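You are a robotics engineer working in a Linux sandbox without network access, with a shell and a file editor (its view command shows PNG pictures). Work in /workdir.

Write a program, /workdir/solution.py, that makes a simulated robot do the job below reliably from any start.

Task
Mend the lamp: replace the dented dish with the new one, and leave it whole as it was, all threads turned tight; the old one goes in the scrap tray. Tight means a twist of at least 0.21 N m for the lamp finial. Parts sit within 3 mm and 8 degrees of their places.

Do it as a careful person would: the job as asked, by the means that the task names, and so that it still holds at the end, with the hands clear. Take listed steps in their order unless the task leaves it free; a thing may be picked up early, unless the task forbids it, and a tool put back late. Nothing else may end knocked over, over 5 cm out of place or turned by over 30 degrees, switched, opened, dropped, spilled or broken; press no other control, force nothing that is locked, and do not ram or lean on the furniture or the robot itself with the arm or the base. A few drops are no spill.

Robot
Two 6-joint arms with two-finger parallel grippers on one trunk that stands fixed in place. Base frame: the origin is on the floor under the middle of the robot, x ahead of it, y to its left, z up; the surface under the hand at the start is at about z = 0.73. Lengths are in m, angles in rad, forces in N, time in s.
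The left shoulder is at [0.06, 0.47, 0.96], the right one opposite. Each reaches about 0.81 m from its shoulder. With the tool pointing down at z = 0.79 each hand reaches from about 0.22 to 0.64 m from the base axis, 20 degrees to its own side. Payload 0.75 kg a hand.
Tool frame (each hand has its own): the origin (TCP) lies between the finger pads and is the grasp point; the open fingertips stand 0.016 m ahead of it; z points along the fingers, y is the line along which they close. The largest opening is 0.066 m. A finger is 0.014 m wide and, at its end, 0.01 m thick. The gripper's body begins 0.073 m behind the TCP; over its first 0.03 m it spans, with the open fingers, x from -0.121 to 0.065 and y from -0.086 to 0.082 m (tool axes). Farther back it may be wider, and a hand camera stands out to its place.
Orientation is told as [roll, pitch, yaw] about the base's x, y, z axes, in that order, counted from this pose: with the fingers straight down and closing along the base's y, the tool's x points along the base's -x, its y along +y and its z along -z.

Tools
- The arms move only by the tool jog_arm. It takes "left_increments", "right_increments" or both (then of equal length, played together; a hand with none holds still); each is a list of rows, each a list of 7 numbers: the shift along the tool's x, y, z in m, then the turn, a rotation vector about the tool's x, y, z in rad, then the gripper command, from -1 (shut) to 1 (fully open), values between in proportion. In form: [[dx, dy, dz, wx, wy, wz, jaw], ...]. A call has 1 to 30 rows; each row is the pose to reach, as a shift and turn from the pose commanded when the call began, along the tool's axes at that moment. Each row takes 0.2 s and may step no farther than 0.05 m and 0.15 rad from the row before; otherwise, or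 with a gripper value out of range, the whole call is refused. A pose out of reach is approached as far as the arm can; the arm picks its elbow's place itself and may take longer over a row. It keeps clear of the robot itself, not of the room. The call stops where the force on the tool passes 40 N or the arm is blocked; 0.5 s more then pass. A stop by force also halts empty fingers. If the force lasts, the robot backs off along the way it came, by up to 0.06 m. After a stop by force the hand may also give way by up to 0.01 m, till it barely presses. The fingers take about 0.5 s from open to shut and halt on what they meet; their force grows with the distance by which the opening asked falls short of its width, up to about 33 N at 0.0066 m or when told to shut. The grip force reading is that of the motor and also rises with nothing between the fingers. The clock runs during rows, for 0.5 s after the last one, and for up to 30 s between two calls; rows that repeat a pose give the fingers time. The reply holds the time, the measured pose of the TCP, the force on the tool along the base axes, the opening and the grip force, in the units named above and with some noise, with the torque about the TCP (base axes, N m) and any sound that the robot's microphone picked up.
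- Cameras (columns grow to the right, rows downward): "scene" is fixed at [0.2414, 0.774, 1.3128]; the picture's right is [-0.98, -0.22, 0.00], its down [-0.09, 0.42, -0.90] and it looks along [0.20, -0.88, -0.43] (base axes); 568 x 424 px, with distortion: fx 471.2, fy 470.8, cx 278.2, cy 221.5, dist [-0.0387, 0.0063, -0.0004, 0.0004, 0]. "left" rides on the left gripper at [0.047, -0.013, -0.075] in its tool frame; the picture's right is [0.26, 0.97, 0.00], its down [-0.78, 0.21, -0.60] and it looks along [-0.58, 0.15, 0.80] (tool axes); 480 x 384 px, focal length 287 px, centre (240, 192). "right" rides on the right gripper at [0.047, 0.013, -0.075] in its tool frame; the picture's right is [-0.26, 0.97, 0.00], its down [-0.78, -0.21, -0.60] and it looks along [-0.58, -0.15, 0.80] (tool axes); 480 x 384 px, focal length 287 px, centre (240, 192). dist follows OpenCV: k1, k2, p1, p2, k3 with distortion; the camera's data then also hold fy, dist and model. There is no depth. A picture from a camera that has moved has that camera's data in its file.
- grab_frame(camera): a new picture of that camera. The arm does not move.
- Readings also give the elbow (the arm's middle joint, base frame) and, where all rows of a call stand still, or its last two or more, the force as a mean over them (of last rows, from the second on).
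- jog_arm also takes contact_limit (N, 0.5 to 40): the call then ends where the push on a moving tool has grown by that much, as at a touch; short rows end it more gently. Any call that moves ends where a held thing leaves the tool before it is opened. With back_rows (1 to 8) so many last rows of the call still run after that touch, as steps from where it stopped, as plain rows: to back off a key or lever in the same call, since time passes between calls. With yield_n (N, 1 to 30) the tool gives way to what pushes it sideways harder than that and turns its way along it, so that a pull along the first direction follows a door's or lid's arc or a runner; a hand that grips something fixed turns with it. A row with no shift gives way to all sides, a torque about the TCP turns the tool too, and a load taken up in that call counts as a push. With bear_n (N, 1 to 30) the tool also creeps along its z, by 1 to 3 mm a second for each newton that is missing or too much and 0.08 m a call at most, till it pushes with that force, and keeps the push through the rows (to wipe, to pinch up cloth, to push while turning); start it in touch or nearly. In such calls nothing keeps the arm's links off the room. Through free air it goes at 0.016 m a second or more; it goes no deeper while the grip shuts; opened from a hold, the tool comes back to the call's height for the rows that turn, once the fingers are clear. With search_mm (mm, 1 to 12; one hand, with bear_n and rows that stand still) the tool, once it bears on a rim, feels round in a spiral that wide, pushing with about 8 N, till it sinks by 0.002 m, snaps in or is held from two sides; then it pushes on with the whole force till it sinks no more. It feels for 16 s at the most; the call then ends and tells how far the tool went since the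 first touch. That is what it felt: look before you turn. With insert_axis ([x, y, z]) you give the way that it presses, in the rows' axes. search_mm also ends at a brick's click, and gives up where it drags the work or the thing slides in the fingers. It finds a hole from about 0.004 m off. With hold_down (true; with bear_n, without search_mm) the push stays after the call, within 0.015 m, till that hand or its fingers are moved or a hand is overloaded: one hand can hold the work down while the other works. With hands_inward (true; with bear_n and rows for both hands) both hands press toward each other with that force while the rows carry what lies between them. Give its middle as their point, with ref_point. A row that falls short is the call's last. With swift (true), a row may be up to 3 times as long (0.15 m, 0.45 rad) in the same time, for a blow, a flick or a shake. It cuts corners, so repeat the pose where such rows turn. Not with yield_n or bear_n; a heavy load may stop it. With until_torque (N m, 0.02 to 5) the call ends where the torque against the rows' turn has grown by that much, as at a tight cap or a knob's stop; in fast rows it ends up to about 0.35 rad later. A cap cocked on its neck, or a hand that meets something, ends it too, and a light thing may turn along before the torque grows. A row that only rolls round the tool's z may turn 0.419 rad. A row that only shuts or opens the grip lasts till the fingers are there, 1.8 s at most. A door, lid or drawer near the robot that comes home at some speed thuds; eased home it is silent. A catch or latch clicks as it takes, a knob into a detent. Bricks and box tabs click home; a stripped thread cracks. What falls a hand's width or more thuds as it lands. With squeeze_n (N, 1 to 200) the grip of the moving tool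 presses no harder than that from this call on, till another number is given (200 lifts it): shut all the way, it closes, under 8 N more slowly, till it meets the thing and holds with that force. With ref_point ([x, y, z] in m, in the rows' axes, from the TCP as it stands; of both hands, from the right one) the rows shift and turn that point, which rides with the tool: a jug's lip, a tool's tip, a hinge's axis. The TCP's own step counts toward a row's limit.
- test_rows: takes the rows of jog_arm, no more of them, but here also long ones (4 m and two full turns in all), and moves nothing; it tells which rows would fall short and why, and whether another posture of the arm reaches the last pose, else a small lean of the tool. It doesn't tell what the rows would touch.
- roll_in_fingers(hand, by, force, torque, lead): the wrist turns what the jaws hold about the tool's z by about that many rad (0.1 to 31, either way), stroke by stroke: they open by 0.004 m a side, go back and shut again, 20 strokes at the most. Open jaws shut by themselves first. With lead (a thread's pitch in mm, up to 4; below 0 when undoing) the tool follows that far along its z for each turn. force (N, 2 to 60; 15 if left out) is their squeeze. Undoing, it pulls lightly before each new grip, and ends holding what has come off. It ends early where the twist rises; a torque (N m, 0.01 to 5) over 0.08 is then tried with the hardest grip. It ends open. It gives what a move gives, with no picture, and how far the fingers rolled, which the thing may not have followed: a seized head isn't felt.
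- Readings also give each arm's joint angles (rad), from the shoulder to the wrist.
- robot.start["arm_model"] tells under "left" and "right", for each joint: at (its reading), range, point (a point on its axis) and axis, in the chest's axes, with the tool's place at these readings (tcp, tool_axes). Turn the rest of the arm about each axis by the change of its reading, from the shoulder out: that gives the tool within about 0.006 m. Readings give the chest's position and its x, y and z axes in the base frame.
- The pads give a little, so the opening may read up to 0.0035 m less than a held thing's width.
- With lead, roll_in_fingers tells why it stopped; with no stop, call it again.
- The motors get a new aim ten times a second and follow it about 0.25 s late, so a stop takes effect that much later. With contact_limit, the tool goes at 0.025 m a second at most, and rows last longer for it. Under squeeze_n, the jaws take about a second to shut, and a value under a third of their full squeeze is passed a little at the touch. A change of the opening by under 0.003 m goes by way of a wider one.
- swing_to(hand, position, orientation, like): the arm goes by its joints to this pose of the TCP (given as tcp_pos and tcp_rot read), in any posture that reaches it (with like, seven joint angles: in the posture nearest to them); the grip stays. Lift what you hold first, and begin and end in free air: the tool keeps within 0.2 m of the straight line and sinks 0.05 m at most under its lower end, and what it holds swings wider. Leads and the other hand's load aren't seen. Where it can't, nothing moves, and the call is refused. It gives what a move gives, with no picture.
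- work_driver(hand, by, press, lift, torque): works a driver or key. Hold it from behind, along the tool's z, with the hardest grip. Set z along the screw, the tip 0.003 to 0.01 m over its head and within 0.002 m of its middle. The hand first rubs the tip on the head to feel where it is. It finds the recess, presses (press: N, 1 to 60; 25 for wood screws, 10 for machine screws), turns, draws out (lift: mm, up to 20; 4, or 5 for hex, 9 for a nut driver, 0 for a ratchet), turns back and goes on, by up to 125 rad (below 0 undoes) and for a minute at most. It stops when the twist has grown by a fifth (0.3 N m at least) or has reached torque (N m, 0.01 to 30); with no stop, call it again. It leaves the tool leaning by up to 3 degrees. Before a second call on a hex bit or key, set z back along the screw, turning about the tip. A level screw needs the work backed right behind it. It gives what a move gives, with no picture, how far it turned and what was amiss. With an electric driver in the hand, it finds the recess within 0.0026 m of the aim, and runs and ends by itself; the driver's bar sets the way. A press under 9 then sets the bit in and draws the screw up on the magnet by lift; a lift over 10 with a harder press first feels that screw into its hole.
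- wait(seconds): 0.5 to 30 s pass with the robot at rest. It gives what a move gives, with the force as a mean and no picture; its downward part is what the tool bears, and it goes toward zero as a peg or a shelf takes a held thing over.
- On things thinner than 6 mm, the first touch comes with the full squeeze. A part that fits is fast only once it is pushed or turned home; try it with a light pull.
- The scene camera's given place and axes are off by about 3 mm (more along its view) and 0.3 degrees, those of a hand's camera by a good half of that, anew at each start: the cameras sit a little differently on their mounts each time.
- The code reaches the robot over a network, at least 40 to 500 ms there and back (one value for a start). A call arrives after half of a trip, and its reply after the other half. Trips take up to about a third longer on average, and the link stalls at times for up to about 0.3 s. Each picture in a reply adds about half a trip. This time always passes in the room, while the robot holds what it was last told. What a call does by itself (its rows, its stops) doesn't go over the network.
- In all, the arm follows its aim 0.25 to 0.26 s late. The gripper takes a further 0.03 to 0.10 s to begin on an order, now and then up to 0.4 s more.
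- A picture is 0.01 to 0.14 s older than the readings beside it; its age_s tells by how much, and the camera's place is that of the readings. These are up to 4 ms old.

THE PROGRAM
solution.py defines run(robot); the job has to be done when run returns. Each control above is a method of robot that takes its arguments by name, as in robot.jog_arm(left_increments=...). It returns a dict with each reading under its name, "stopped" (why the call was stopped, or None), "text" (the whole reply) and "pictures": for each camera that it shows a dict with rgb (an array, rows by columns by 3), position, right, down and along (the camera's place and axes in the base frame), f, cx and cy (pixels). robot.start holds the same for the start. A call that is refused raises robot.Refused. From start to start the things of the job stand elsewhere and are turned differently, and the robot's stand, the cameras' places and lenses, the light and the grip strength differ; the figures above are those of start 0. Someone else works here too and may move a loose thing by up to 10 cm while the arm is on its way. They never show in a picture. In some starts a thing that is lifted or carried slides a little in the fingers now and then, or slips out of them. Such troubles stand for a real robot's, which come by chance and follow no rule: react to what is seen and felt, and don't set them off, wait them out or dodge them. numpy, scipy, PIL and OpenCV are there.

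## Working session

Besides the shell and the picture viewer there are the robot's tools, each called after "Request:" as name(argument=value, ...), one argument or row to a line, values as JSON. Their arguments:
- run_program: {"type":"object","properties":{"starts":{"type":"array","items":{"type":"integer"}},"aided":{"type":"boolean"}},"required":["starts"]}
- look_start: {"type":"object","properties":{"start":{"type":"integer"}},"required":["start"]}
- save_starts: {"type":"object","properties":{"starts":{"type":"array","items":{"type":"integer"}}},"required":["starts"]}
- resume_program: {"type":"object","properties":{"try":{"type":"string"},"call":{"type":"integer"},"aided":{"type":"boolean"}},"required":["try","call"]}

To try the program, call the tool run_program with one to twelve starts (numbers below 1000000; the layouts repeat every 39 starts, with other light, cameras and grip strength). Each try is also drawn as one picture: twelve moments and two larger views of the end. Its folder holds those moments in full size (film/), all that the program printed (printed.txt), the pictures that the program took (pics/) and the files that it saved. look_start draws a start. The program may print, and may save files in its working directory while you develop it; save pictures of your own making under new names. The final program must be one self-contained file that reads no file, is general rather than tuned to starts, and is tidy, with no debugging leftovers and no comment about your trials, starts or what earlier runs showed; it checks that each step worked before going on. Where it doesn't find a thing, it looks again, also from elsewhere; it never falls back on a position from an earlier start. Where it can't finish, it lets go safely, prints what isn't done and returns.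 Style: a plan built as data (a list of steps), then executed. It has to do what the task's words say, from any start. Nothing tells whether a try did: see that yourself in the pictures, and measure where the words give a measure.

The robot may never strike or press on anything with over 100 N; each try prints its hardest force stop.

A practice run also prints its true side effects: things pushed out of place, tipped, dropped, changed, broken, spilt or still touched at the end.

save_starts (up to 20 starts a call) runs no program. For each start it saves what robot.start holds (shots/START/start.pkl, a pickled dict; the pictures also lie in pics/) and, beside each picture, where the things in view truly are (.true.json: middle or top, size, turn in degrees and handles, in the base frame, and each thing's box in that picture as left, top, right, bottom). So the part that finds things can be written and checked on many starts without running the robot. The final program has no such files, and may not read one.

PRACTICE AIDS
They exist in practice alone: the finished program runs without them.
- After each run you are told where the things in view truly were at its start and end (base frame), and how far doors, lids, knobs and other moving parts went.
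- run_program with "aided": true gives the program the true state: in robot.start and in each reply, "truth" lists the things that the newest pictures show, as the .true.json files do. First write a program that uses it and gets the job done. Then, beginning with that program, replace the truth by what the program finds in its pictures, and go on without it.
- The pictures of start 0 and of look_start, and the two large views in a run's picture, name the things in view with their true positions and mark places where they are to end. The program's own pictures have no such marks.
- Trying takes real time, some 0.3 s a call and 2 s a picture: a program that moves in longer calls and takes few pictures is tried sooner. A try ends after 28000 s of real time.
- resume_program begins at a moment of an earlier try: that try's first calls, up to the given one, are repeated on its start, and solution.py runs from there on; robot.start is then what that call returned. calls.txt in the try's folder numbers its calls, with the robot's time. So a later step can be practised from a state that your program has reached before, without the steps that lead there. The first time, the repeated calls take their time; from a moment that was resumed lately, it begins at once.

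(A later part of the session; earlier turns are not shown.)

Request:
run_program(
  starts=[28,16,22,11,31,4,6,9,13,14,15,27],
  aided=true,
)

```text
start 28: the program ran to its end; ended at 418 s after 279 calls; force stops 0; side effects: none; picture: runs/033_start28/film.png
truly, at the start (base frame, m): lamp foot middle [0.475, -0.065, 0.847], turned -112.0 degrees; long stem middle [0.475, -0.065, 0.818], turned -112.0 degrees; dish middle [0.329, -0.308, 0.765], turned -178.0 degrees; short stem middle [0.475, -0.065, 0.905], turned -112.0 degrees; lotus collar middle [0.475, -0.065, 0.932], turned -112.0 degrees; lamp finial middle [0.475, -0.065, 0.967], turned -112.0 degrees; dented dish middle [0.475, -0.065, 0.867], turned -112.0 degrees; scrap tray top [0.469, 0.167, 0.749], turned -90.0 degrees; red work board middle [0.452, -0.108, 0.737], turned -90.0 degrees; scrap tray middle [0.469, 0.167, 0.757], turned -90.0 degrees
truly, at the end (base frame, m): lamp foot middle [0.476, -0.027, 0.847], turned -149.0 degrees; long stem middle [0.476, -0.027, 0.818], turned -150.0 degrees; dish middle [0.329, -0.307, 0.765], turned -178.0 degrees; short stem middle [0.476, -0.027, 0.905], turned -151.0 degrees; lotus collar middle [0.476, -0.027, 0.932], turned -152.0 degrees; lamp finial middle [0.476, -0.027, 0.967], turned 178.0 degrees; dented dish middle [0.476, -0.027, 0.867], turned -150.0 degrees; scrap tray top [0.469, 0.167, 0.749], turned -90.0 degrees; red work board middle [0.452, -0.107, 0.737], turned -90.0 degrees; scrap tray middle [0.469, 0.167, 0.757], turned -90.0 degrees

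start 16: the program ran to its end; ended at 443 s after 230 calls; force stops 0; side effects: none; picture: runs/033_start16/film.png
truly, at the start (base frame, m): lamp foot middle [0.409, 0.009, 0.847], turned -107.0 degrees; long stem middle [0.409, 0.009, 0.818], turned -107.0 degrees; dish middle [0.32, -0.141, 0.765], turned -21.0 degrees; short stem middle [0.409, 0.009, 0.905], turned -107.0 degrees; lotus collar middle [0.409, 0.009, 0.932], turned -107.0 degrees; lamp finial middle [0.409, 0.009, 0.967], turned -107.0 degrees; dented dish middle [0.409, 0.009, 0.867], turned -107.0 degrees; scrap tray top [0.419, 0.208, 0.749], turned -90.0 degrees; scrap tray middle [0.419, 0.208, 0.757], turned -90.0 degrees; red work board middle [0.403, -0.067, 0.737], turned -90.0 degrees
truly, at the end (base frame, m): lamp foot middle [0.42, 0.012, 0.847], turned -128.0 degrees; long stem middle [0.42, 0.012, 0.818], turned -129.0 degrees; dish middle [0.32, -0.141, 0.765], turned -21.0 degrees; short stem middle [0.42, 0.011, 0.905], turned -130.0 degrees; lotus collar middle [0.42, 0.011, 0.932], turned -132.0 degrees; lamp finial middle [0.42, 0.012, 0.967], turned -140.0 degrees; dented dish middle [0.42, 0.011, 0.867], turned -130.0 degrees; scrap tray top [0.42, 0.208, 0.749], turned -90.0 degrees; scrap tray middle [0.42, 0.208, 0.757], turned -90.0 degrees; red work board middle [0.403, -0.067, 0.737], turned -90.0 degrees

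start 22: the program ran to its end; ended at 393 s after 234 calls; force stops 0; side effects: none; picture: runs/033_start22/film.png
truly, at the start (base frame, m): lamp foot middle [0.514, -0.106, 0.847], turned -146.0 degrees; long stem middle [0.514, -0.106, 0.818], turned -146.0 degrees; dish middle [0.336, -0.243, 0.765], turned 159.0 degrees; short stem middle [0.514, -0.106, 0.905], turned -146.0 degrees; lotus collar middle [0.514, -0.106, 0.932], turned -146.0 degrees; lamp finial middle [0.514, -0.106, 0.967], turned -146.0 degrees; dented dish middle [0.514, -0.106, 0.867], turned -146.0 degrees; scrap tray top [0.456, 0.234, 0.749], turned -89.0 degrees; red work board middle [0.444, -0.041, 0.737], turned -89.0 degrees; scrap tray middle [0.456, 0.234, 0.757], turned -89.0 degrees
truly, at the end (base frame, m): lamp foot middle [0.51, -0.084, 0.847], turned -173.0 degrees; long stem middle [0.51, -0.084, 0.818], turned -173.0 degrees; short stem middle [0.51, -0.084, 0.905], turned -174.0 degrees; lotus collar middle [0.51, -0.084, 0.932], turned -176.0 degrees; lamp finial middle [0.51, -0.084, 0.967], turned 174.0 degrees; dented dish middle [0.51, -0.084, 0.867], turned -174.0 degrees; scrap tray top [0.456, 0.234, 0.749], turned -89.0 degrees; red work board middle [0.445, -0.041, 0.737], turned -89.0 degrees; leaflet middle [0.774, -0.046, 0.863], turned -92.0 degrees

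start 11: the program ran to its end; ended at 409 s after 229 calls; force stops 0; side effects: none; picture: runs/033_start11/film.png
truly, at the start (base frame, m): lamp foot middle [0.439, 0.04, 0.847], turned -100.0 degrees; long stem middle [0.439, 0.04, 0.818], turned -100.0 degrees; dish middle [0.463, -0.269, 0.765], turned 41.0 degrees; short stem middle [0.439, 0.04, 0.905], turned -100.0 degrees; lotus collar middle [0.439, 0.04, 0.932], turned -100.0 degrees; lamp finial middle [0.439, 0.04, 0.967], turned -100.0 degrees; dented dish middle [0.439, 0.04, 0.867], turned -100.0 degrees; scrap tray top [0.468, 0.232, 0.749], turned -90.0 degrees; scrap tray middle [0.468, 0.232, 0.757], turned -90.0 degrees; red work board middle [0.453, -0.043, 0.737], turned -90.0 degrees
truly, at the end (base frame, m): lamp foot middle [0.462, 0.038, 0.847], turned -125.0 degrees; long stem middle [0.462, 0.038, 0.818], turned -126.0 degrees; dish middle [0.463, -0.27, 0.765], turned 41.0 degrees; short stem middle [0.462, 0.038, 0.905], turned -127.0 degrees; lotus collar middle [0.462, 0.038, 0.932], turned -128.0 degrees; lamp finial middle [0.462, 0.038, 0.967], turned -139.0 degrees; dented dish middle [0.462, 0.038, 0.867], turned -126.0 degrees; scrap tray top [0.468, 0.231, 0.749], turned -90.0 degrees; scrap tray middle [0.468, 0.231, 0.757], turned -90.0 degrees; red work board middle [0.453, -0.044, 0.737], turned -90.0 degrees

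start 31: the program ran to its end; ended at 380 s after 228 calls; force stops 0; side effects: none; picture: runs/033_start31/film.png
truly, at the start (base frame, m): lamp foot middle [0.445, 0.04, 0.847], turned -110.0 degrees; long stem middle [0.445, 0.04, 0.818], turned -110.0 degrees; dish middle [0.423, -0.141, 0.765], turned 104.0 degrees; short stem middle [0.445, 0.04, 0.905], turned -110.0 degrees; lotus collar middle [0.445, 0.04, 0.932], turned -110.0 degrees; lamp finial middle [0.445, 0.04, 0.967], turned -110.0 degrees; dented dish middle [0.445, 0.04, 0.867], turned -110.0 degrees; scrap tray top [0.472, 0.233, 0.749], turned -90.0 degrees; scrap tray middle [0.472, 0.233, 0.757], turned -90.0 degrees; red work board middle [0.457, -0.042, 0.737], turned -90.0 degrees
truly, at the end (base frame, m): lamp foot middle [0.471, 0.04, 0.847], turned -127.0 degrees; long stem middle [0.471, 0.04, 0.818], turned -128.0 degrees; dish middle [0.423, -0.141, 0.765], turned 104.0 degrees; short stem middle [0.471, 0.04, 0.905], turned -129.0 degrees; lotus collar middle [0.471, 0.04, 0.932], turned -130.0 degrees; lamp finial middle [0.471, 0.04, 0.967], turned -138.0 degrees; dented dish middle [0.471, 0.04, 0.867], turned -128.0 degrees; scrap tray top [0.472, 0.233, 0.749], turned -90.0 degrees; scrap tray middle [0.472, 0.233, 0.757], turned -90.0 degrees; red work board middle [0.458, -0.042, 0.737], turned -90.0 degrees

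start 4: the program ran to its end; ended at 725 s after 298 calls; force stops 0; side effects: none; picture: runs/033_start4/film.png
truly, at the start (base frame, m): lamp foot middle [0.334, -0.052, 0.847], turned -77.0 degrees; long stem middle [0.334, -0.052, 0.818], turned -77.0 degrees; dish middle [0.329, -0.289, 0.765], turned -11.0 degrees; short stem middle [0.334, -0.052, 0.905], turned -77.0 degrees; lotus collar middle [0.334, -0.052, 0.932], turned -77.0 degrees; lamp finial middle [0.334, -0.052, 0.967], turned -77.0 degrees; dented dish middle [0.334, -0.052, 0.867], turned -77.0 degrees; scrap tray top [0.462, 0.273, 0.749], turned -90.0 degrees; red work board middle [0.444, -0.002, 0.737], turned -90.0 degrees; scrap tray middle [0.462, 0.273, 0.757], turned -90.0 degrees
truly, at the end (base frame, m): lamp foot middle [0.334, -0.052, 0.847], turned -77.0 degrees; long stem middle [0.334, -0.052, 0.818], turned -77.0 degrees; dish middle [0.329, -0.289, 0.765], turned -11.0 degrees; short stem middle [0.374, -0.119, 0.76], turned 21.0 degrees; lotus collar middle [0.418, -0.096, 0.754], turned -156.0 degrees; lamp finial middle [0.474, -0.169, 0.771], turned 39.0 degrees; dented dish middle [0.459, 0.271, 0.769], turned -76.0 degrees; scrap tray top [0.462, 0.273, 0.749], turned -90.0 degrees; scrap tray middle [0.462, 0.273, 0.757], turned -90.0 degrees; red work board middle [0.444, -0.002, 0.737], turned -90.0 degrees
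94 finial the finial slipped out of the fingers
104 RECOVERED finial [0.408, -0.1, 0.771] tilt 0 (call 104) 
152 RECOVERED finial [0.474, -0.169, 0.771] tilt 0 (call 152) 
163 collar the collar slipped out of the fingers
173 recover failed: there is no way to get at the collar [0.417, -0.096, 0.754] tilt 180 (call 173)
180 recover failed: there is no way to get at the collar [0.417, -0.096, 0.754] tilt 180 (call 180)
187 recover failed: there is no way to get at the collar [0.417, -0.096, 0.754] tilt 180 (call 187)
194 recover failed: there is no way to get at the collar [0.417, -0.096, 0.754] tilt 180 (call 194)
194 GAVE UP collar
206 short stem the short stem slipped out of the fingers
218 recover failed: there is no way to get at the short stem [0.375, -0.119, 0.76] tilt 90 (call 218)
225 recover failed: there is no way to get at the short stem [0.375, -0.119, 0.76] tilt 90 (call 225)
232 recover failed: there is no way to get at the short stem [0.375, -0.119, 0.76] tilt 90 (call 232)
239 recover failed: there is no way to get at the short stem [0.375, -0.119, 0.76] tilt 90 (call 239)
239 GAVE UP short stem
268 RECOVERED dented dish [0.42, 0.02, 0.765] tilt 0 (call 268) 
298 SCRAPPED [0.459, 0.271, 0.769] tilt 0 (call 298)

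start 6: the program ran to its end; ended at 837 s after 357 calls; force stops 0; side effects: none; picture: runs/033_start6/film.png
truly, at the start (base frame, m): lamp foot middle [0.377, -0.045, 0.847], turned -137.0 degrees; long stem middle [0.377, -0.045, 0.818], turned -137.0 degrees; dish middle [0.367, -0.321, 0.765], turned -16.0 degrees; short stem middle [0.377, -0.045, 0.905], turned -137.0 degrees; lotus collar middle [0.377, -0.045, 0.932], turned -137.0 degrees; lamp finial middle [0.377, -0.045, 0.967], turned -137.0 degrees; dented dish middle [0.377, -0.045, 0.867], turned -137.0 degrees; scrap tray top [0.457, 0.255, 0.749], turned -89.0 degrees; red work board middle [0.446, -0.02, 0.737], turned -89.0 degrees; scrap tray middle [0.457, 0.255, 0.757], turned -89.0 degrees
truly, at the end (base frame, m): lamp foot middle [0.386, -0.037, 0.847], turned -119.0 degrees; long stem middle [0.385, -0.037, 0.818], turned -119.0 degrees; dish middle [0.367, -0.321, 0.765], turned -16.0 degrees; short stem middle [0.486, -0.186, 0.76], turned 56.0 degrees; lotus collar middle [0.541, -0.178, 0.754], turned 63.0 degrees; lamp finial middle [0.55, -0.043, 0.757], turned 162.0 degrees; dented dish middle [0.465, 0.259, 0.769], turned -147.0 degrees; scrap tray top [0.457, 0.255, 0.749], turned -89.0 degrees; scrap tray middle [0.457, 0.255, 0.757], turned -89.0 degrees; red work board middle [0.446, -0.02, 0.737], turned -89.0 degrees
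108 finial the finial slipped out of the fingers
133 recover failed: the finial is nowhere to be seen [0.465, -0.079, 0.759] tilt 120 (call 133)
158 recover failed: the finial is nowhere to be seen [0.465, -0.079, 0.759] tilt 120 (call 158)
183 recover failed: the finial is nowhere to be seen [0.465, -0.079, 0.759] tilt 120 (call 183)
208 recover failed: the finial is nowhere to be seen [0.465, -0.079, 0.759] tilt 120 (call 208)
208 GAVE UP finial
225 collar the collar slipped out of the fingers
235 RECOVERED collar [0.501, -0.077, 0.754] tilt 0 (call 235) 
263 RECOVERED collar [0.532, -0.169, 0.754] tilt 0 (call 263) 
275 short stem the short stem slipped out of the fingers
285 recover failed: there is no way to get at the short stem [0.486, -0.186, 0.76] tilt 90 (call 285)
292 recover failed: there is no way to get at the short stem [0.486, -0.186, 0.76] tilt 90 (call 292)
299 recover failed: there is no way to get at the short stem [0.486, -0.186, 0.76] tilt 90 (call 299)
306 recover failed: there is no way to get at the short stem [0.486, -0.186, 0.76] tilt 90 (call 306)
306 GAVE UP short stem
322 dented dish the dented dish slipped out of the fingers
330 RECOVERED dented dish [0.386, -0.038, 0.867] tilt 0 (call 330) in stack
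357 SCRAPPED [0.465, 0.259, 0.769] tilt 0 (call 357)

start 9: the program ran to its end; ended at 791 s after 340 calls; force stops 0; side effects: ol dish old was dropped, not set down; ol finial was dropped, not set down; ol neck was dropped, not set down; picture: runs/033_start9/film.png
truly, at the start (base frame, m): lamp foot middle [0.341, -0.151, 0.847], turned -81.0 degrees; long stem middle [0.341, -0.151, 0.818], turned -81.0 degrees; dish middle [0.501, -0.239, 0.765], turned 35.0 degrees; short stem middle [0.341, -0.151, 0.905], turned -81.0 degrees; lotus collar middle [0.341, -0.151, 0.932], turned -81.0 degrees; lamp finial middle [0.341, -0.151, 0.967], turned -81.0 degrees; dented dish middle [0.341, -0.151, 0.867], turned -81.0 degrees; scrap tray top [0.467, 0.149, 0.749], turned -90.0 degrees; scrap tray middle [0.467, 0.149, 0.757], turned -90.0 degrees; red work board middle [0.452, -0.126, 0.737], turned -90.0 degrees
truly, at the end (base frame, m): lamp foot middle [0.361, -0.139, 0.847], turned -51.0 degrees; long stem middle [0.361, -0.138, 0.818], turned -51.0 degrees; dish middle [0.503, -0.239, 0.765], turned 35.0 degrees; short stem middle [0.459, -0.403, 0.763], turned -104.0 degrees; lotus collar middle [0.336, -0.39, 0.754], turned 171.0 degrees; lamp finial middle [0.429, -0.257, 0.757], turned 100.0 degrees; dented dish middle [0.466, 0.146, 0.769], turned -125.0 degrees; scrap tray top [0.467, 0.149, 0.749], turned -90.0 degrees; scrap tray middle [0.467, 0.149, 0.757], turned -90.0 degrees; red work board middle [0.452, -0.126, 0.737], turned -90.0 degrees
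101 finial the finial slipped out of the fingers
111 recover failed: there is no way to get at the finial [0.429, -0.257, 0.757] tilt 100 (call 111)
118 recover failed: there is no way to get at the finial [0.429, -0.257, 0.757] tilt 100 (call 118)
125 recover failed: there is no way to get at the finial [0.429, -0.257, 0.757] tilt 100 (call 125)
132 recover failed: there is no way to get at the finial [0.429, -0.257, 0.757] tilt 100 (call 132)
132 GAVE UP finial
141 collar the collar slipped out of the fingers
148 RECOVERED collar [0.361, -0.139, 0.932] tilt 0 (call 148) in stack
191 RECOVERED collar [0.336, -0.39, 0.754] tilt 0 (call 191) 
206 short stem the short stem slipped out of the fingers
213 RECOVERED short stem [0.361, -0.138, 0.905] tilt 0 (call 213) in stack
279 RECOVERED short stem [0.459, -0.403, 0.763] tilt 0 (call 279) 
307 RECOVERED dented dish [0.292, -0.044, 0.765] tilt 0 (call 307) 
340 SCRAPPED [0.466, 0.146, 0.769] tilt 0 (call 340)

start 13: the program ran to its end; ended at 697 s after 253 calls; force stops 0; side effects: ol neck was dropped, not set down; ol dish old was dropped, not set down; ol finial was dropped, not set down; picture: runs/033_start13/film.png
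truly, at the start (base frame, m): lamp foot middle [0.398, -0.054, 0.847], turned -149.0 degrees; long stem middle [0.398, -0.054, 0.818], turned -149.0 degrees; dish middle [0.369, -0.245, 0.765], turned 149.0 degrees; short stem middle [0.398, -0.054, 0.905], turned -149.0 degrees; lotus collar middle [0.398, -0.054, 0.932], turned -149.0 degrees; lamp finial middle [0.398, -0.054, 0.967], turned -149.0 degrees; dented dish middle [0.398, -0.054, 0.867], turned -149.0 degrees; scrap tray top [0.367, 0.149, 0.749], turned -90.0 degrees; red work board middle [0.352, -0.126, 0.737], turned -90.0 degrees; scrap tray middle [0.367, 0.149, 0.757], turned -90.0 degrees; leaflet middle [0.68, -0.122, 0.863], turned -91.0 degrees
truly, at the end (base frame, m): lamp foot middle [0.397, -0.054, 0.847], turned -148.0 degrees; long stem middle [0.397, -0.054, 0.818], turned -147.0 degrees; dish middle [0.369, -0.245, 0.765], turned 149.0 degrees; short stem middle [0.344, -0.124, 0.763], turned -148.0 degrees; lotus collar middle [0.378, -0.163, 0.754], turned -173.0 degrees; lamp finial middle [0.449, -0.137, 0.757], turned -141.0 degrees; dented dish middle [0.368, 0.148, 0.769], turned -152.0 degrees; scrap tray top [0.367, 0.149, 0.749], turned -90.0 degrees; scrap tray middle [0.367, 0.149, 0.757], turned -90.0 degrees; red work board middle [0.352, -0.126, 0.737], turned -90.0 degrees
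96 finial the finial slipped out of the fingers
108 recover failed: there is no way to get at the finial [0.41, -0.145, 0.757] tilt 100 (call 108)
115 recover failed: there is no way to get at the finial [0.41, -0.145, 0.757] tilt 100 (call 115)
122 recover failed: there is no way to get at the finial [0.41, -0.145, 0.757] tilt 100 (call 122)
129 recover failed: there is no way to get at the finial [0.41, -0.145, 0.757] tilt 100 (call 129)
129 GAVE UP finial
140 collar the collar slipped out of the fingers
150 RECOVERED collar [0.378, -0.163, 0.754] tilt 0 (call 150) 
150 tumble there is no way to carry the collar
157 RECOVERED collar [0.378, -0.163, 0.754] tilt 0 (call 157) 
170 short stem the short stem slipped out of the fingers
182 RECOVERED short stem [0.344, -0.124, 0.763] tilt 0 (call 182) 
182 tumble there is no way to carry the short stem
189 RECOVERED short stem [0.344, -0.124, 0.763] tilt 0 (call 189) 
217 RECOVERED dented dish [0.292, -0.042, 0.765] tilt 0 (call 217) 
253 SCRAPPED [0.368, 0.148, 0.769] tilt 0 (call 253)

start 14: the program ran to its end; ended at 957 s after 342 calls; force stops 0; side effects: ol dish old on the floor; ol dish old was dropped, not set down; picture: runs/033_start14/film.png
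truly, at the start (base frame, m): lamp foot middle [0.35, -0.182, 0.847], turned -55.0 degrees; long stem middle [0.35, -0.182, 0.818], turned -55.0 degrees; dish middle [0.524, -0.212, 0.765], turned 14.0 degrees; short stem middle [0.35, -0.182, 0.905], turned -55.0 degrees; lotus collar middle [0.35, -0.182, 0.932], turned -55.0 degrees; lamp finial middle [0.35, -0.182, 0.967], turned -55.0 degrees; dented dish middle [0.35, -0.182, 0.867], turned -55.0 degrees; scrap tray top [0.464, 0.167, 0.749], turned -89.0 degrees; red work board middle [0.452, -0.108, 0.737], turned -89.0 degrees; scrap tray middle [0.464, 0.167, 0.757], turned -89.0 degrees
truly, at the end (base frame, m): lamp foot middle [0.361, -0.178, 0.847], turned -41.0 degrees; long stem middle [0.361, -0.178, 0.818], turned -41.0 degrees; dish middle [0.524, -0.211, 0.765], turned 14.0 degrees; short stem middle [0.548, -0.399, 0.763], turned -132.0 degrees; lotus collar middle [0.314, -0.254, 0.754], turned -45.0 degrees; lamp finial middle [0.442, -0.347, 0.771], turned 12.0 degrees; scrap tray top [0.464, 0.167, 0.749], turned -89.0 degrees; red work board middle [0.452, -0.108, 0.737], turned -89.0 degrees; leaflet middle [0.763, -0.159, 0.863], turned -89.0 degrees; scrap tray middle [0.464, 0.167, 0.757], turned -89.0 degrees
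87 finial the finial slipped out of the fingers
140 RECOVERED finial [0.44, -0.341, 0.771] tilt 0 (call 140) 
188 RECOVERED finial [0.442, -0.347, 0.771] tilt 0 (call 188) 
198 collar the collar slipped out of the fingers
208 recover failed: there is no way to get at the collar [0.314, -0.254, 0.754] tilt 0 (call 208)
215 recover failed: there is no way to get at the collar [0.314, -0.254, 0.754] tilt 0 (call 215)
222 recover failed: there is no way to get at the collar [0.314, -0.254, 0.754] tilt 0 (call 222)
229 recover failed: there is no way to get at the collar [0.314, -0.254, 0.754] tilt 0 (call 229)
229 GAVE UP collar
239 short stem the short stem slipped out of the fingers
251 RECOVERED short stem [0.32, -0.259, 0.781] tilt 0 (call 251) 
318 RECOVERED short stem [0.548, -0.399, 0.763] tilt 180 (call 318) 
342 RECOVERED dented dish [0.306, 0.009, 0.02] tilt 0 (call 342) 
Traceback (most recent call last):
  File "/workdir/dev/sol.py", line 1108, in carrier
    arm = self.best_way(part, [self.home(part), end], arms, leans)[0]
          ~~~~~~~~~~~~~^^^^^^^^^^^^^^^^^^^^^^^^^^^^^^^^^^^^^^^^^^^
  File "/workdir/dev/sol.py", line 1103, in best_way
    return cheapest([(arm, lean) for arm in arms for lean in leans], costs, f'carry the {part}')
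  File "/workdir/dev/sol.py", line 767, in cheapest
    raise Trouble(f'there is no way to {what}')
sol.Trouble: there is no way to carry the dented dish

During handling of the above exception, another exception occurred:

Traceback (most recent call last):
  File "solution.py", line 49, in run
    if part=='dented dish': job.scrap(part);P('SCRAPPED',state(part));break
                            ~~~~~~~~~^^^^^^
  File "/workdir/dev/sol.py", line 1563, in scrap
    arm = self.carrier(part, ('tray', self.at['tray']), self.arms, LEANS)
  File "/workdir/dev/sol.py", line 1111, in carrier
    giver = self.call(self.best_way(part, [self.home(part)], self.arms)[0])
                      ~~~~~~~~~~~~~^^^^^^^^^^^^^^^^^^^^^^^^^^^^^^^^^^^^
  File "/workdir/dev/sol.py", line 1103, in best_way
    return cheapest([(arm, lean) for arm in arms for lean in leans], costs, f'carry the {part}')
  File "/workdir/dev/sol.py", line 767, in cheapest
    raise Trouble(f'there is no way to {what}')
sol.Trouble: there is no way to carry the dented dish

start 15: the program ran to its end; ended at 816 s after 319 calls; force stops 0; side effects: ol dish old was dropped, not set down; picture: runs/033_start15/film.png
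truly, at the start (base frame, m): lamp foot middle [0.34, -0.048, 0.847], turned -70.0 degrees; long stem middle [0.34, -0.048, 0.818], turned -70.0 degrees; dish middle [0.455, -0.351, 0.765], turned 38.0 degrees; short stem middle [0.34, -0.048, 0.905], turned -70.0 degrees; lotus collar middle [0.34, -0.048, 0.932], turned -70.0 degrees; lamp finial middle [0.34, -0.048, 0.967], turned -70.0 degrees; dented dish middle [0.34, -0.048, 0.867], turned -70.0 degrees; scrap tray top [0.471, 0.212, 0.749], turned -91.0 degrees; red work board middle [0.453, -0.063, 0.737], turned -91.0 degrees; scrap tray middle [0.471, 0.212, 0.757], turned -91.0 degrees
truly, at the end (base frame, m): lamp foot middle [0.34, -0.047, 0.847], turned -69.0 degrees; long stem middle [0.34, -0.047, 0.818], turned -69.0 degrees; dish middle [0.455, -0.351, 0.765], turned 38.0 degrees; short stem middle [0.536, -0.157, 0.763], turned -176.0 degrees; lotus collar middle [0.429, -0.072, 0.754], turned -145.0 degrees; lamp finial middle [0.434, -0.196, 0.771], turned 41.0 degrees; dented dish middle [0.55, -0.033, 0.765], turned 132.0 degrees; scrap tray top [0.471, 0.212, 0.749], turned -91.0 degrees; red work board middle [0.453, -0.063, 0.737], turned -91.0 degrees; leaflet middle [0.767, -0.1, 0.863], turned -87.0 degrees
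89 finial the finial slipped out of the fingers
101 RECOVERED finial [0.412, -0.162, 0.771] tilt 0 (call 101) 
132 recover failed: the finial slipped out of the fingers [0.442, -0.17, 0.757] tilt 100 (call 132)
164 RECOVERED finial [0.434, -0.196, 0.771] tilt 0 (call 164) 
176 collar the collar slipped out of the fingers
189 recover failed: there is no way to get at the collar [0.429, -0.072, 0.754] tilt 180 (call 189)
196 recover failed: there is no way to get at the collar [0.429, -0.072, 0.754] tilt 180 (call 196)
203 recover failed: there is no way to get at the collar [0.429, -0.072, 0.754] tilt 180 (call 203)
210 recover failed: there is no way to get at the collar [0.429, -0.072, 0.754] tilt 180 (call 210)
210 GAVE UP collar
221 short stem the short stem slipped out of the fingers
228 RECOVERED short stem [0.34, -0.048, 0.905] tilt 0 (call 228) in stack
291 RECOVERED short stem [0.536, -0.157, 0.763] tilt 180 (call 291) 
319 RECOVERED dented dish [0.55, -0.033, 0.765] tilt 0 (call 319) 
Traceback (most recent call last):
  File "/workdir/dev/sol.py", line 1108, in carrier
    arm = self.best_way(part, [self.home(part), end], arms, leans)[0]
          ~~~~~~~~~~~~~^^^^^^^^^^^^^^^^^^^^^^^^^^^^^^^^^^^^^^^^^^^
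  File "/workdir/dev/sol.py", line 1103, in best_way
    return cheapest([(arm, lean) for arm in arms for lean in leans], costs, f'carry the {part}')
  File "/workdir/dev/sol.py", line 767, in cheapest
    raise Trouble(f'there is no way to {what}')
sol.Trouble: there is no way to carry the dented dish

During handling of the above exception, another exception occurred:

Traceback (most recent call last):
  File "solution.py", line 49, in run
    if part=='dented dish': job.scrap(part);P('SCRAPPED',state(part));break
                            ~~~~~~~~~^^^^^^
  File "/workdir/dev/sol.py", line 1563, in scrap
    arm = self.carrier(part, ('tray', self.at['tray']), self.arms, LEANS)
  File "/workdir/dev/sol.py", line 1111, in carrier
    giver = self.call(self.best_way(part, [self.home(part)], self.arms)[0])
                      ~~~~~~~~~~~~~^^^^^^^^^^^^^^^^^^^^^^^^^^^^^^^^^^^^
  File "/workdir/dev/sol.py", line 1103, in best_way
    return cheapest([(arm, lean) for arm in arms for lean in leans], costs, f'carry the {part}')
  File "/workdir/dev/sol.py", line 767, in cheapest
    raise Trouble(f'there is no way to {what}')
sol.Trouble: there is no way to carry the dented dish

start 27: the program ran to its end; ended at 1116 s after 420 calls; force stops 0; side effects: none; picture: runs/033_start27/film.png
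truly, at the start (base frame, m): lamp foot middle [0.376, -0.12, 0.847], turned -70.0 degrees; long stem middle [0.376, -0.12, 0.818], turned -70.0 degrees; dish middle [0.311, -0.341, 0.765], turned 66.0 degrees; short stem middle [0.376, -0.12, 0.905], turned -70.0 degrees; lotus collar middle [0.376, -0.12, 0.932], turned -70.0 degrees; lamp finial middle [0.376, -0.12, 0.967], turned -70.0 degrees; dented dish middle [0.376, -0.12, 0.867], turned -70.0 degrees; scrap tray top [0.417, 0.199, 0.749], turned -90.0 degrees; red work board middle [0.402, -0.076, 0.737], turned -90.0 degrees; scrap tray middle [0.417, 0.199, 0.757], turned -90.0 degrees
truly, at the end (base frame, m): lamp foot middle [0.384, -0.12, 0.847], turned -61.0 degrees; long stem middle [0.385, -0.12, 0.818], turned -61.0 degrees; dish middle [0.311, -0.341, 0.765], turned 66.0 degrees; short stem middle [0.21, 0.006, 0.061], turned 50.0 degrees; lotus collar middle [0.345, -0.009, 0.754], turned -37.0 degrees; lamp finial middle [0.466, -0.29, 0.771], turned 14.0 degrees; dented dish middle [0.416, 0.198, 0.769], turned 38.0 degrees; scrap tray top [0.417, 0.199, 0.749], turned -90.0 degrees; scrap tray middle [0.417, 0.199, 0.757], turned -90.0 degrees; red work board middle [0.402, -0.076, 0.737], turned -90.0 degrees
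101 finial the finial slipped out of the fingers
111 RECOVERED finial [0.527, -0.261, 0.771] tilt 0 (call 111) 
153 RECOVERED finial [0.466, -0.29, 0.771] tilt 0 (call 153) 
165 collar the collar slipped out of the fingers
225 RECOVERED collar [0.52, -0.35, 0.754] tilt 0 (call 225) 
251 RECOVERED collar [0.345, -0.009, 0.754] tilt 0 (call 251) 
264 short stem the short stem slipped out of the fingers
289 recover failed: the short stem is nowhere to be seen [0.41, -0.137, 0.884] tilt 20 (call 289)
314 recover failed: the short stem is nowhere to be seen [0.41, -0.137, 0.884] tilt 20 (call 314)
339 recover failed: the short stem is nowhere to be seen [0.41, -0.137, 0.884] tilt 20 (call 339)
364 recover failed: the short stem is nowhere to be seen [0.41, -0.137, 0.884] tilt 20 (call 364)
364 GAVE UP short stem
394 RECOVERED dented dish [0.558, 0.052, 0.765] tilt 0 (call 394) 
420 SCRAPPED [0.416, 0.198, 0.769] tilt 0 (call 420)
```

```bash
cd /workdir; python dev/tight.py runs/033_start{28,22,11} | cut -c1-150; python - <<'EOF'
import cv2,numpy as np
ims=[]
for f,box in [('runs/031_start120/film/11_875s.png',None),('runs/032_start10/film/02_65s.png',None)]:
    import glob
    f=f if glob.glob(f) else sorted(glob.glob(f.rsplit('/',1)[0]+'/*'))[2]
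    im=cv2.imread(f);print(im.shape);im=np.clip(255*(im/255.)**.6,0,255).astype('u1');ims.append(cv2.resize(im[100:380,110:400],None,fx=3,fy=3,interpolation=cv2.INTER_CUBIC))
cv2.imwrite('dev/s.png',np.hstack(ims))
EOF
```

```text
== runs/033_start28
21 foot [0.475, -0.065] yaw -112 finial-foot    0 dish-foot 6.0
33 foot [0.479, -0.066] yaw -107 finial-foot   75 dish-foot 1.0
    lean 0.35 press 8 tw  4  0 -5  2 -2  3  6  3  5 | Tz  5  1  3  1  3  7  7 11 12 drift [-2.   3.6  1.9]
56 foot [0.479, -0.066] yaw -107 finial-foot   33 dish-foot 1.0
    lean 0.36 press 8 tw  9  6  6 10 14 15 22 24 23 | Tz 14 13 11 17 16 16 27 30 31 drift [-3.6  5.2  1.8]
74 foot [0.479, -0.063] yaw -110 finial-foot   -2 dish-foot 4.0
    lean 0.35 press 8 tw  9 11 26 25 23 27 26 24 | Tz 14 18 33 32 28 31 34 34 drift [-5.3  8.   0.3]
90 foot [0.477, -0.056] yaw -118 finial-foot   -9 dish-foot 12.0
    lean 0.35 press 8 tw 18 35 32 19 20 28 33 26 | Tz 26 41 39 24 27 36 41 27 drift [-3.4  5.4 -0.5]
108 foot [0.476, -0.053] yaw -121 finial-foot  -11 dish-foot 15.0
142 foot [0.483, -0.053] yaw -113 finial-foot   59 dish-foot 7.0
    lean 0.48 press 8 tw -5 -6 -7 -4 10  5  3 14 13 | Tz  4  2  4  6 11  9 15 16 19 drift [-3.7  5.9  3. ]
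167 foot [0.482, -0.051] yaw -115 finial-foot   21 dish-foot 9.0
    lean 0.48 press 8 tw  3  7 11  8 16 12 19 16 25 | Tz 11 16 15 18 28 30 33 31 38 drift [-4.1  7.4  1.8]
189 foot [0.482, -0.048] yaw -119 finial-foot   -3 dish-foot 13.0
    lean 0.49 press 8 tw  1 13 24 28 13 13 27 21 25 | Tz 10 26 35 39 23 27 39 43 36 drift [-6.9  9.7  0.4]
212 foot [0.479, -0.041] yaw -127 finial-foot   -9 dish-foot 21.0
    lean 0.47 press 8 tw  3 12 19 24 21 23 25 17 | Tz 12 23 28 33 24 39 42 30 drift [-4.8  6.7  0.8]
228 foot [0.479, -0.036] yaw -139 finial-foot  -10 dish-foot 33.0
    lean 0.49 press 12 tw  4 18 28 21 16 15 11 12 17 | Tz 17 38 42 31 34 27 27 28 34 drift [-5.7  9.8  1.5]
248 foot [0.477, -0.03] yaw -146 finial-foot  -25 dish-foot -32.0
    lean 0.49 press 12 tw 11 26 22 13 19 26 19 17 20 | Tz 26 36 34 20 37 48 39 28 34 drift [-3.7  7.3  0.7]
268 foot [0.476, -0.027] yaw -149 finial-foot  -33 dish-foot -29.0
== runs/033_start22
23 foot [0.514, -0.106] yaw -146 finial-foot    0 dish-foot 17.0
33 foot [0.515, -0.107] yaw -144 finial-foot   77 dish-foot 15.0
    lean 0.38 press 8 tw -1  0 -1  0  0  9  3  5 11 | Tz  5  4  1  1  2  3 10  4 15 drift [-0.8  1.7  1.8]
59 foot [0.516, -0.107] yaw -144 finial-foot   36 dish-foot 15.0
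    lean 0.38 press 8 tw 12  9  1 13 12 18 18 22 27 | Tz 14 11  9 14 11 18 25 27 34 drift [-1.1  4.4  2.3]
77 foot [0.515, -0.105] yaw -146 finial-foot    0 dish-foot 17.0
    lean 0.37 press 8 tw  7 21 22 31 33 34 31 | Tz 11 26 24 33 38 42 41 drift [-2.5  4.7  0.7]
92 foot [0.514, -0.101] yaw -151 finial-foot  -10 dish-foot 22.0
    lean 0.36 press 8 tw 23 28 25 22 24 26 | Tz 30 32 28 27 32 36 drift [-1.4  4.   0. ]
109 foot [0.513, -0.099] yaw -154 finial-foot  -12 dish-foot 25.0
137 foot [0.514, -0.099] yaw -153 finial-foot   50 dish-foot 24.0
    lean 0.47 press 8 tw  2 -2 -1  1 10 16 15 14 17 | Tz  7  5  4  7 13 16 20 21 24 drift [-1.6  4.9  2.8]
163 foot [0.514, -0.097] yaw -156 finial-foot   13 dish-foot 27.0
    lean 0.46 press 8 tw 10 18 14 18 23 17 28 34 33 | Tz 17 23 20 22 27 17 41 43 45 drift [-0.1  4.6  2.1]
183 foot [0.514, -0.095] yaw -161 finial-foot  -10 dish-foot 32.0
    lean 0.46 press 8 tw  4 20 19 29 34 23 30 26 | Tz  7 24 25 34 40 34 40 30 drift [-2.7  6.8  0.6]
200 foot [0.512, -0.09] yaw -166 finial-foot  -11 dish-foot -35.0
    lean 0.46 press 8 tw  3 20 25 15 16 21 31 24 31 | Tz 14 28 30 23 23 34 44 32 41 drift [-4.8  8.5  0.2]
223 foot [0.51, -0.084] yaw -173 finial-foot  -13 dish-foot -28.0
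== runs/033_start11
20 foot [0.439, 0.04] yaw -100 finial-foot    0 dish-foot -3.0
33 foot [0.438, 0.037] yaw  -97 finial-foot   75 dish-foot -6.0
    lean 0.24 press 8 tw  0  0  5  0  2  1  4 11  9 | Tz  8  7  4  5  4  5  9  9 14 drift [ 1.6  1.4 -1.3]
58 foot [0.438, 0.037] yaw  -97 finial-foot   35 dish-foot -6.0
    lean 0.24 press 8 tw  7  9 13 14 17 17 24 26 29 | Tz 11 18 12 17 18 20 23 26 31 drift [ 3.1  2.  -1. ]
74 foot [0.44, 0.037] yaw  -99 finial-foot   -2 dish-foot -4.0
    lean 0.25 press 8 tw 29 29 31 27 31 38 | Tz 33 33 34 30 36 40 drift [ 2.1 -0.5 -1.5]
90 foot [0.44, 0.036] yaw -101 finial-foot   -7 dish-foot -2.0
100 foot [0.439, 0.036] yaw -101 finial-foot   -7 dish-foot -2.0
118 foot [0.439, 0.034] yaw  -98 finial-foot   70 dish-foot -5.0
    lean 0.44 press 8 tw -10 -2 -4 -1 -5  0  1  1  4 | Tz  5  6  6  7  4  8 11 11 12 drift [ 4.5  4.5 -1.8]
141 foot [0.441, 0.034] yaw -100 finial-foot   30 dish-foot -3.0
    lean 0.44 press 8 tw  8  7  2  5 15 12  8 16 19 | Tz 16 16 13 16 20 16 20 23 28 drift [ 8.4  5.5 -2.5]
160 foot [0.448, 0.035] yaw -108 finial-foot    4 dish-foot 5.0
    lean 0.45 press 8 tw  5 12 18 21 25 24 23 28 | Tz 14 27 35 33 43 39 34 37 drift [ 7.9  5.1 -2.5]
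181 foot [0.454, 0.036] yaw -116 finial-foot  -12 dish-foot 13.0
    lean 0.44 press 8 tw 10 29 26 19 18 25 30 | Tz 19 40 37 28 25 37 44 drift [ 4.6  3.7 -2.6]
196 foot [0.458, 0.037] yaw -120 finial-foot  -13 dish-foot 17.0
    lean 0.44 press 8 tw  3 21 27 29 28 19 19 25 | Tz 13 28 34 35 34 27 31 37 drift [ 6.6  5.2 -3.4]
216 foot [0.462, 0.038] yaw -125 finial-foot  -14 dish-foot 22.0
(400, 640, 3)
(400, 640, 3)
```

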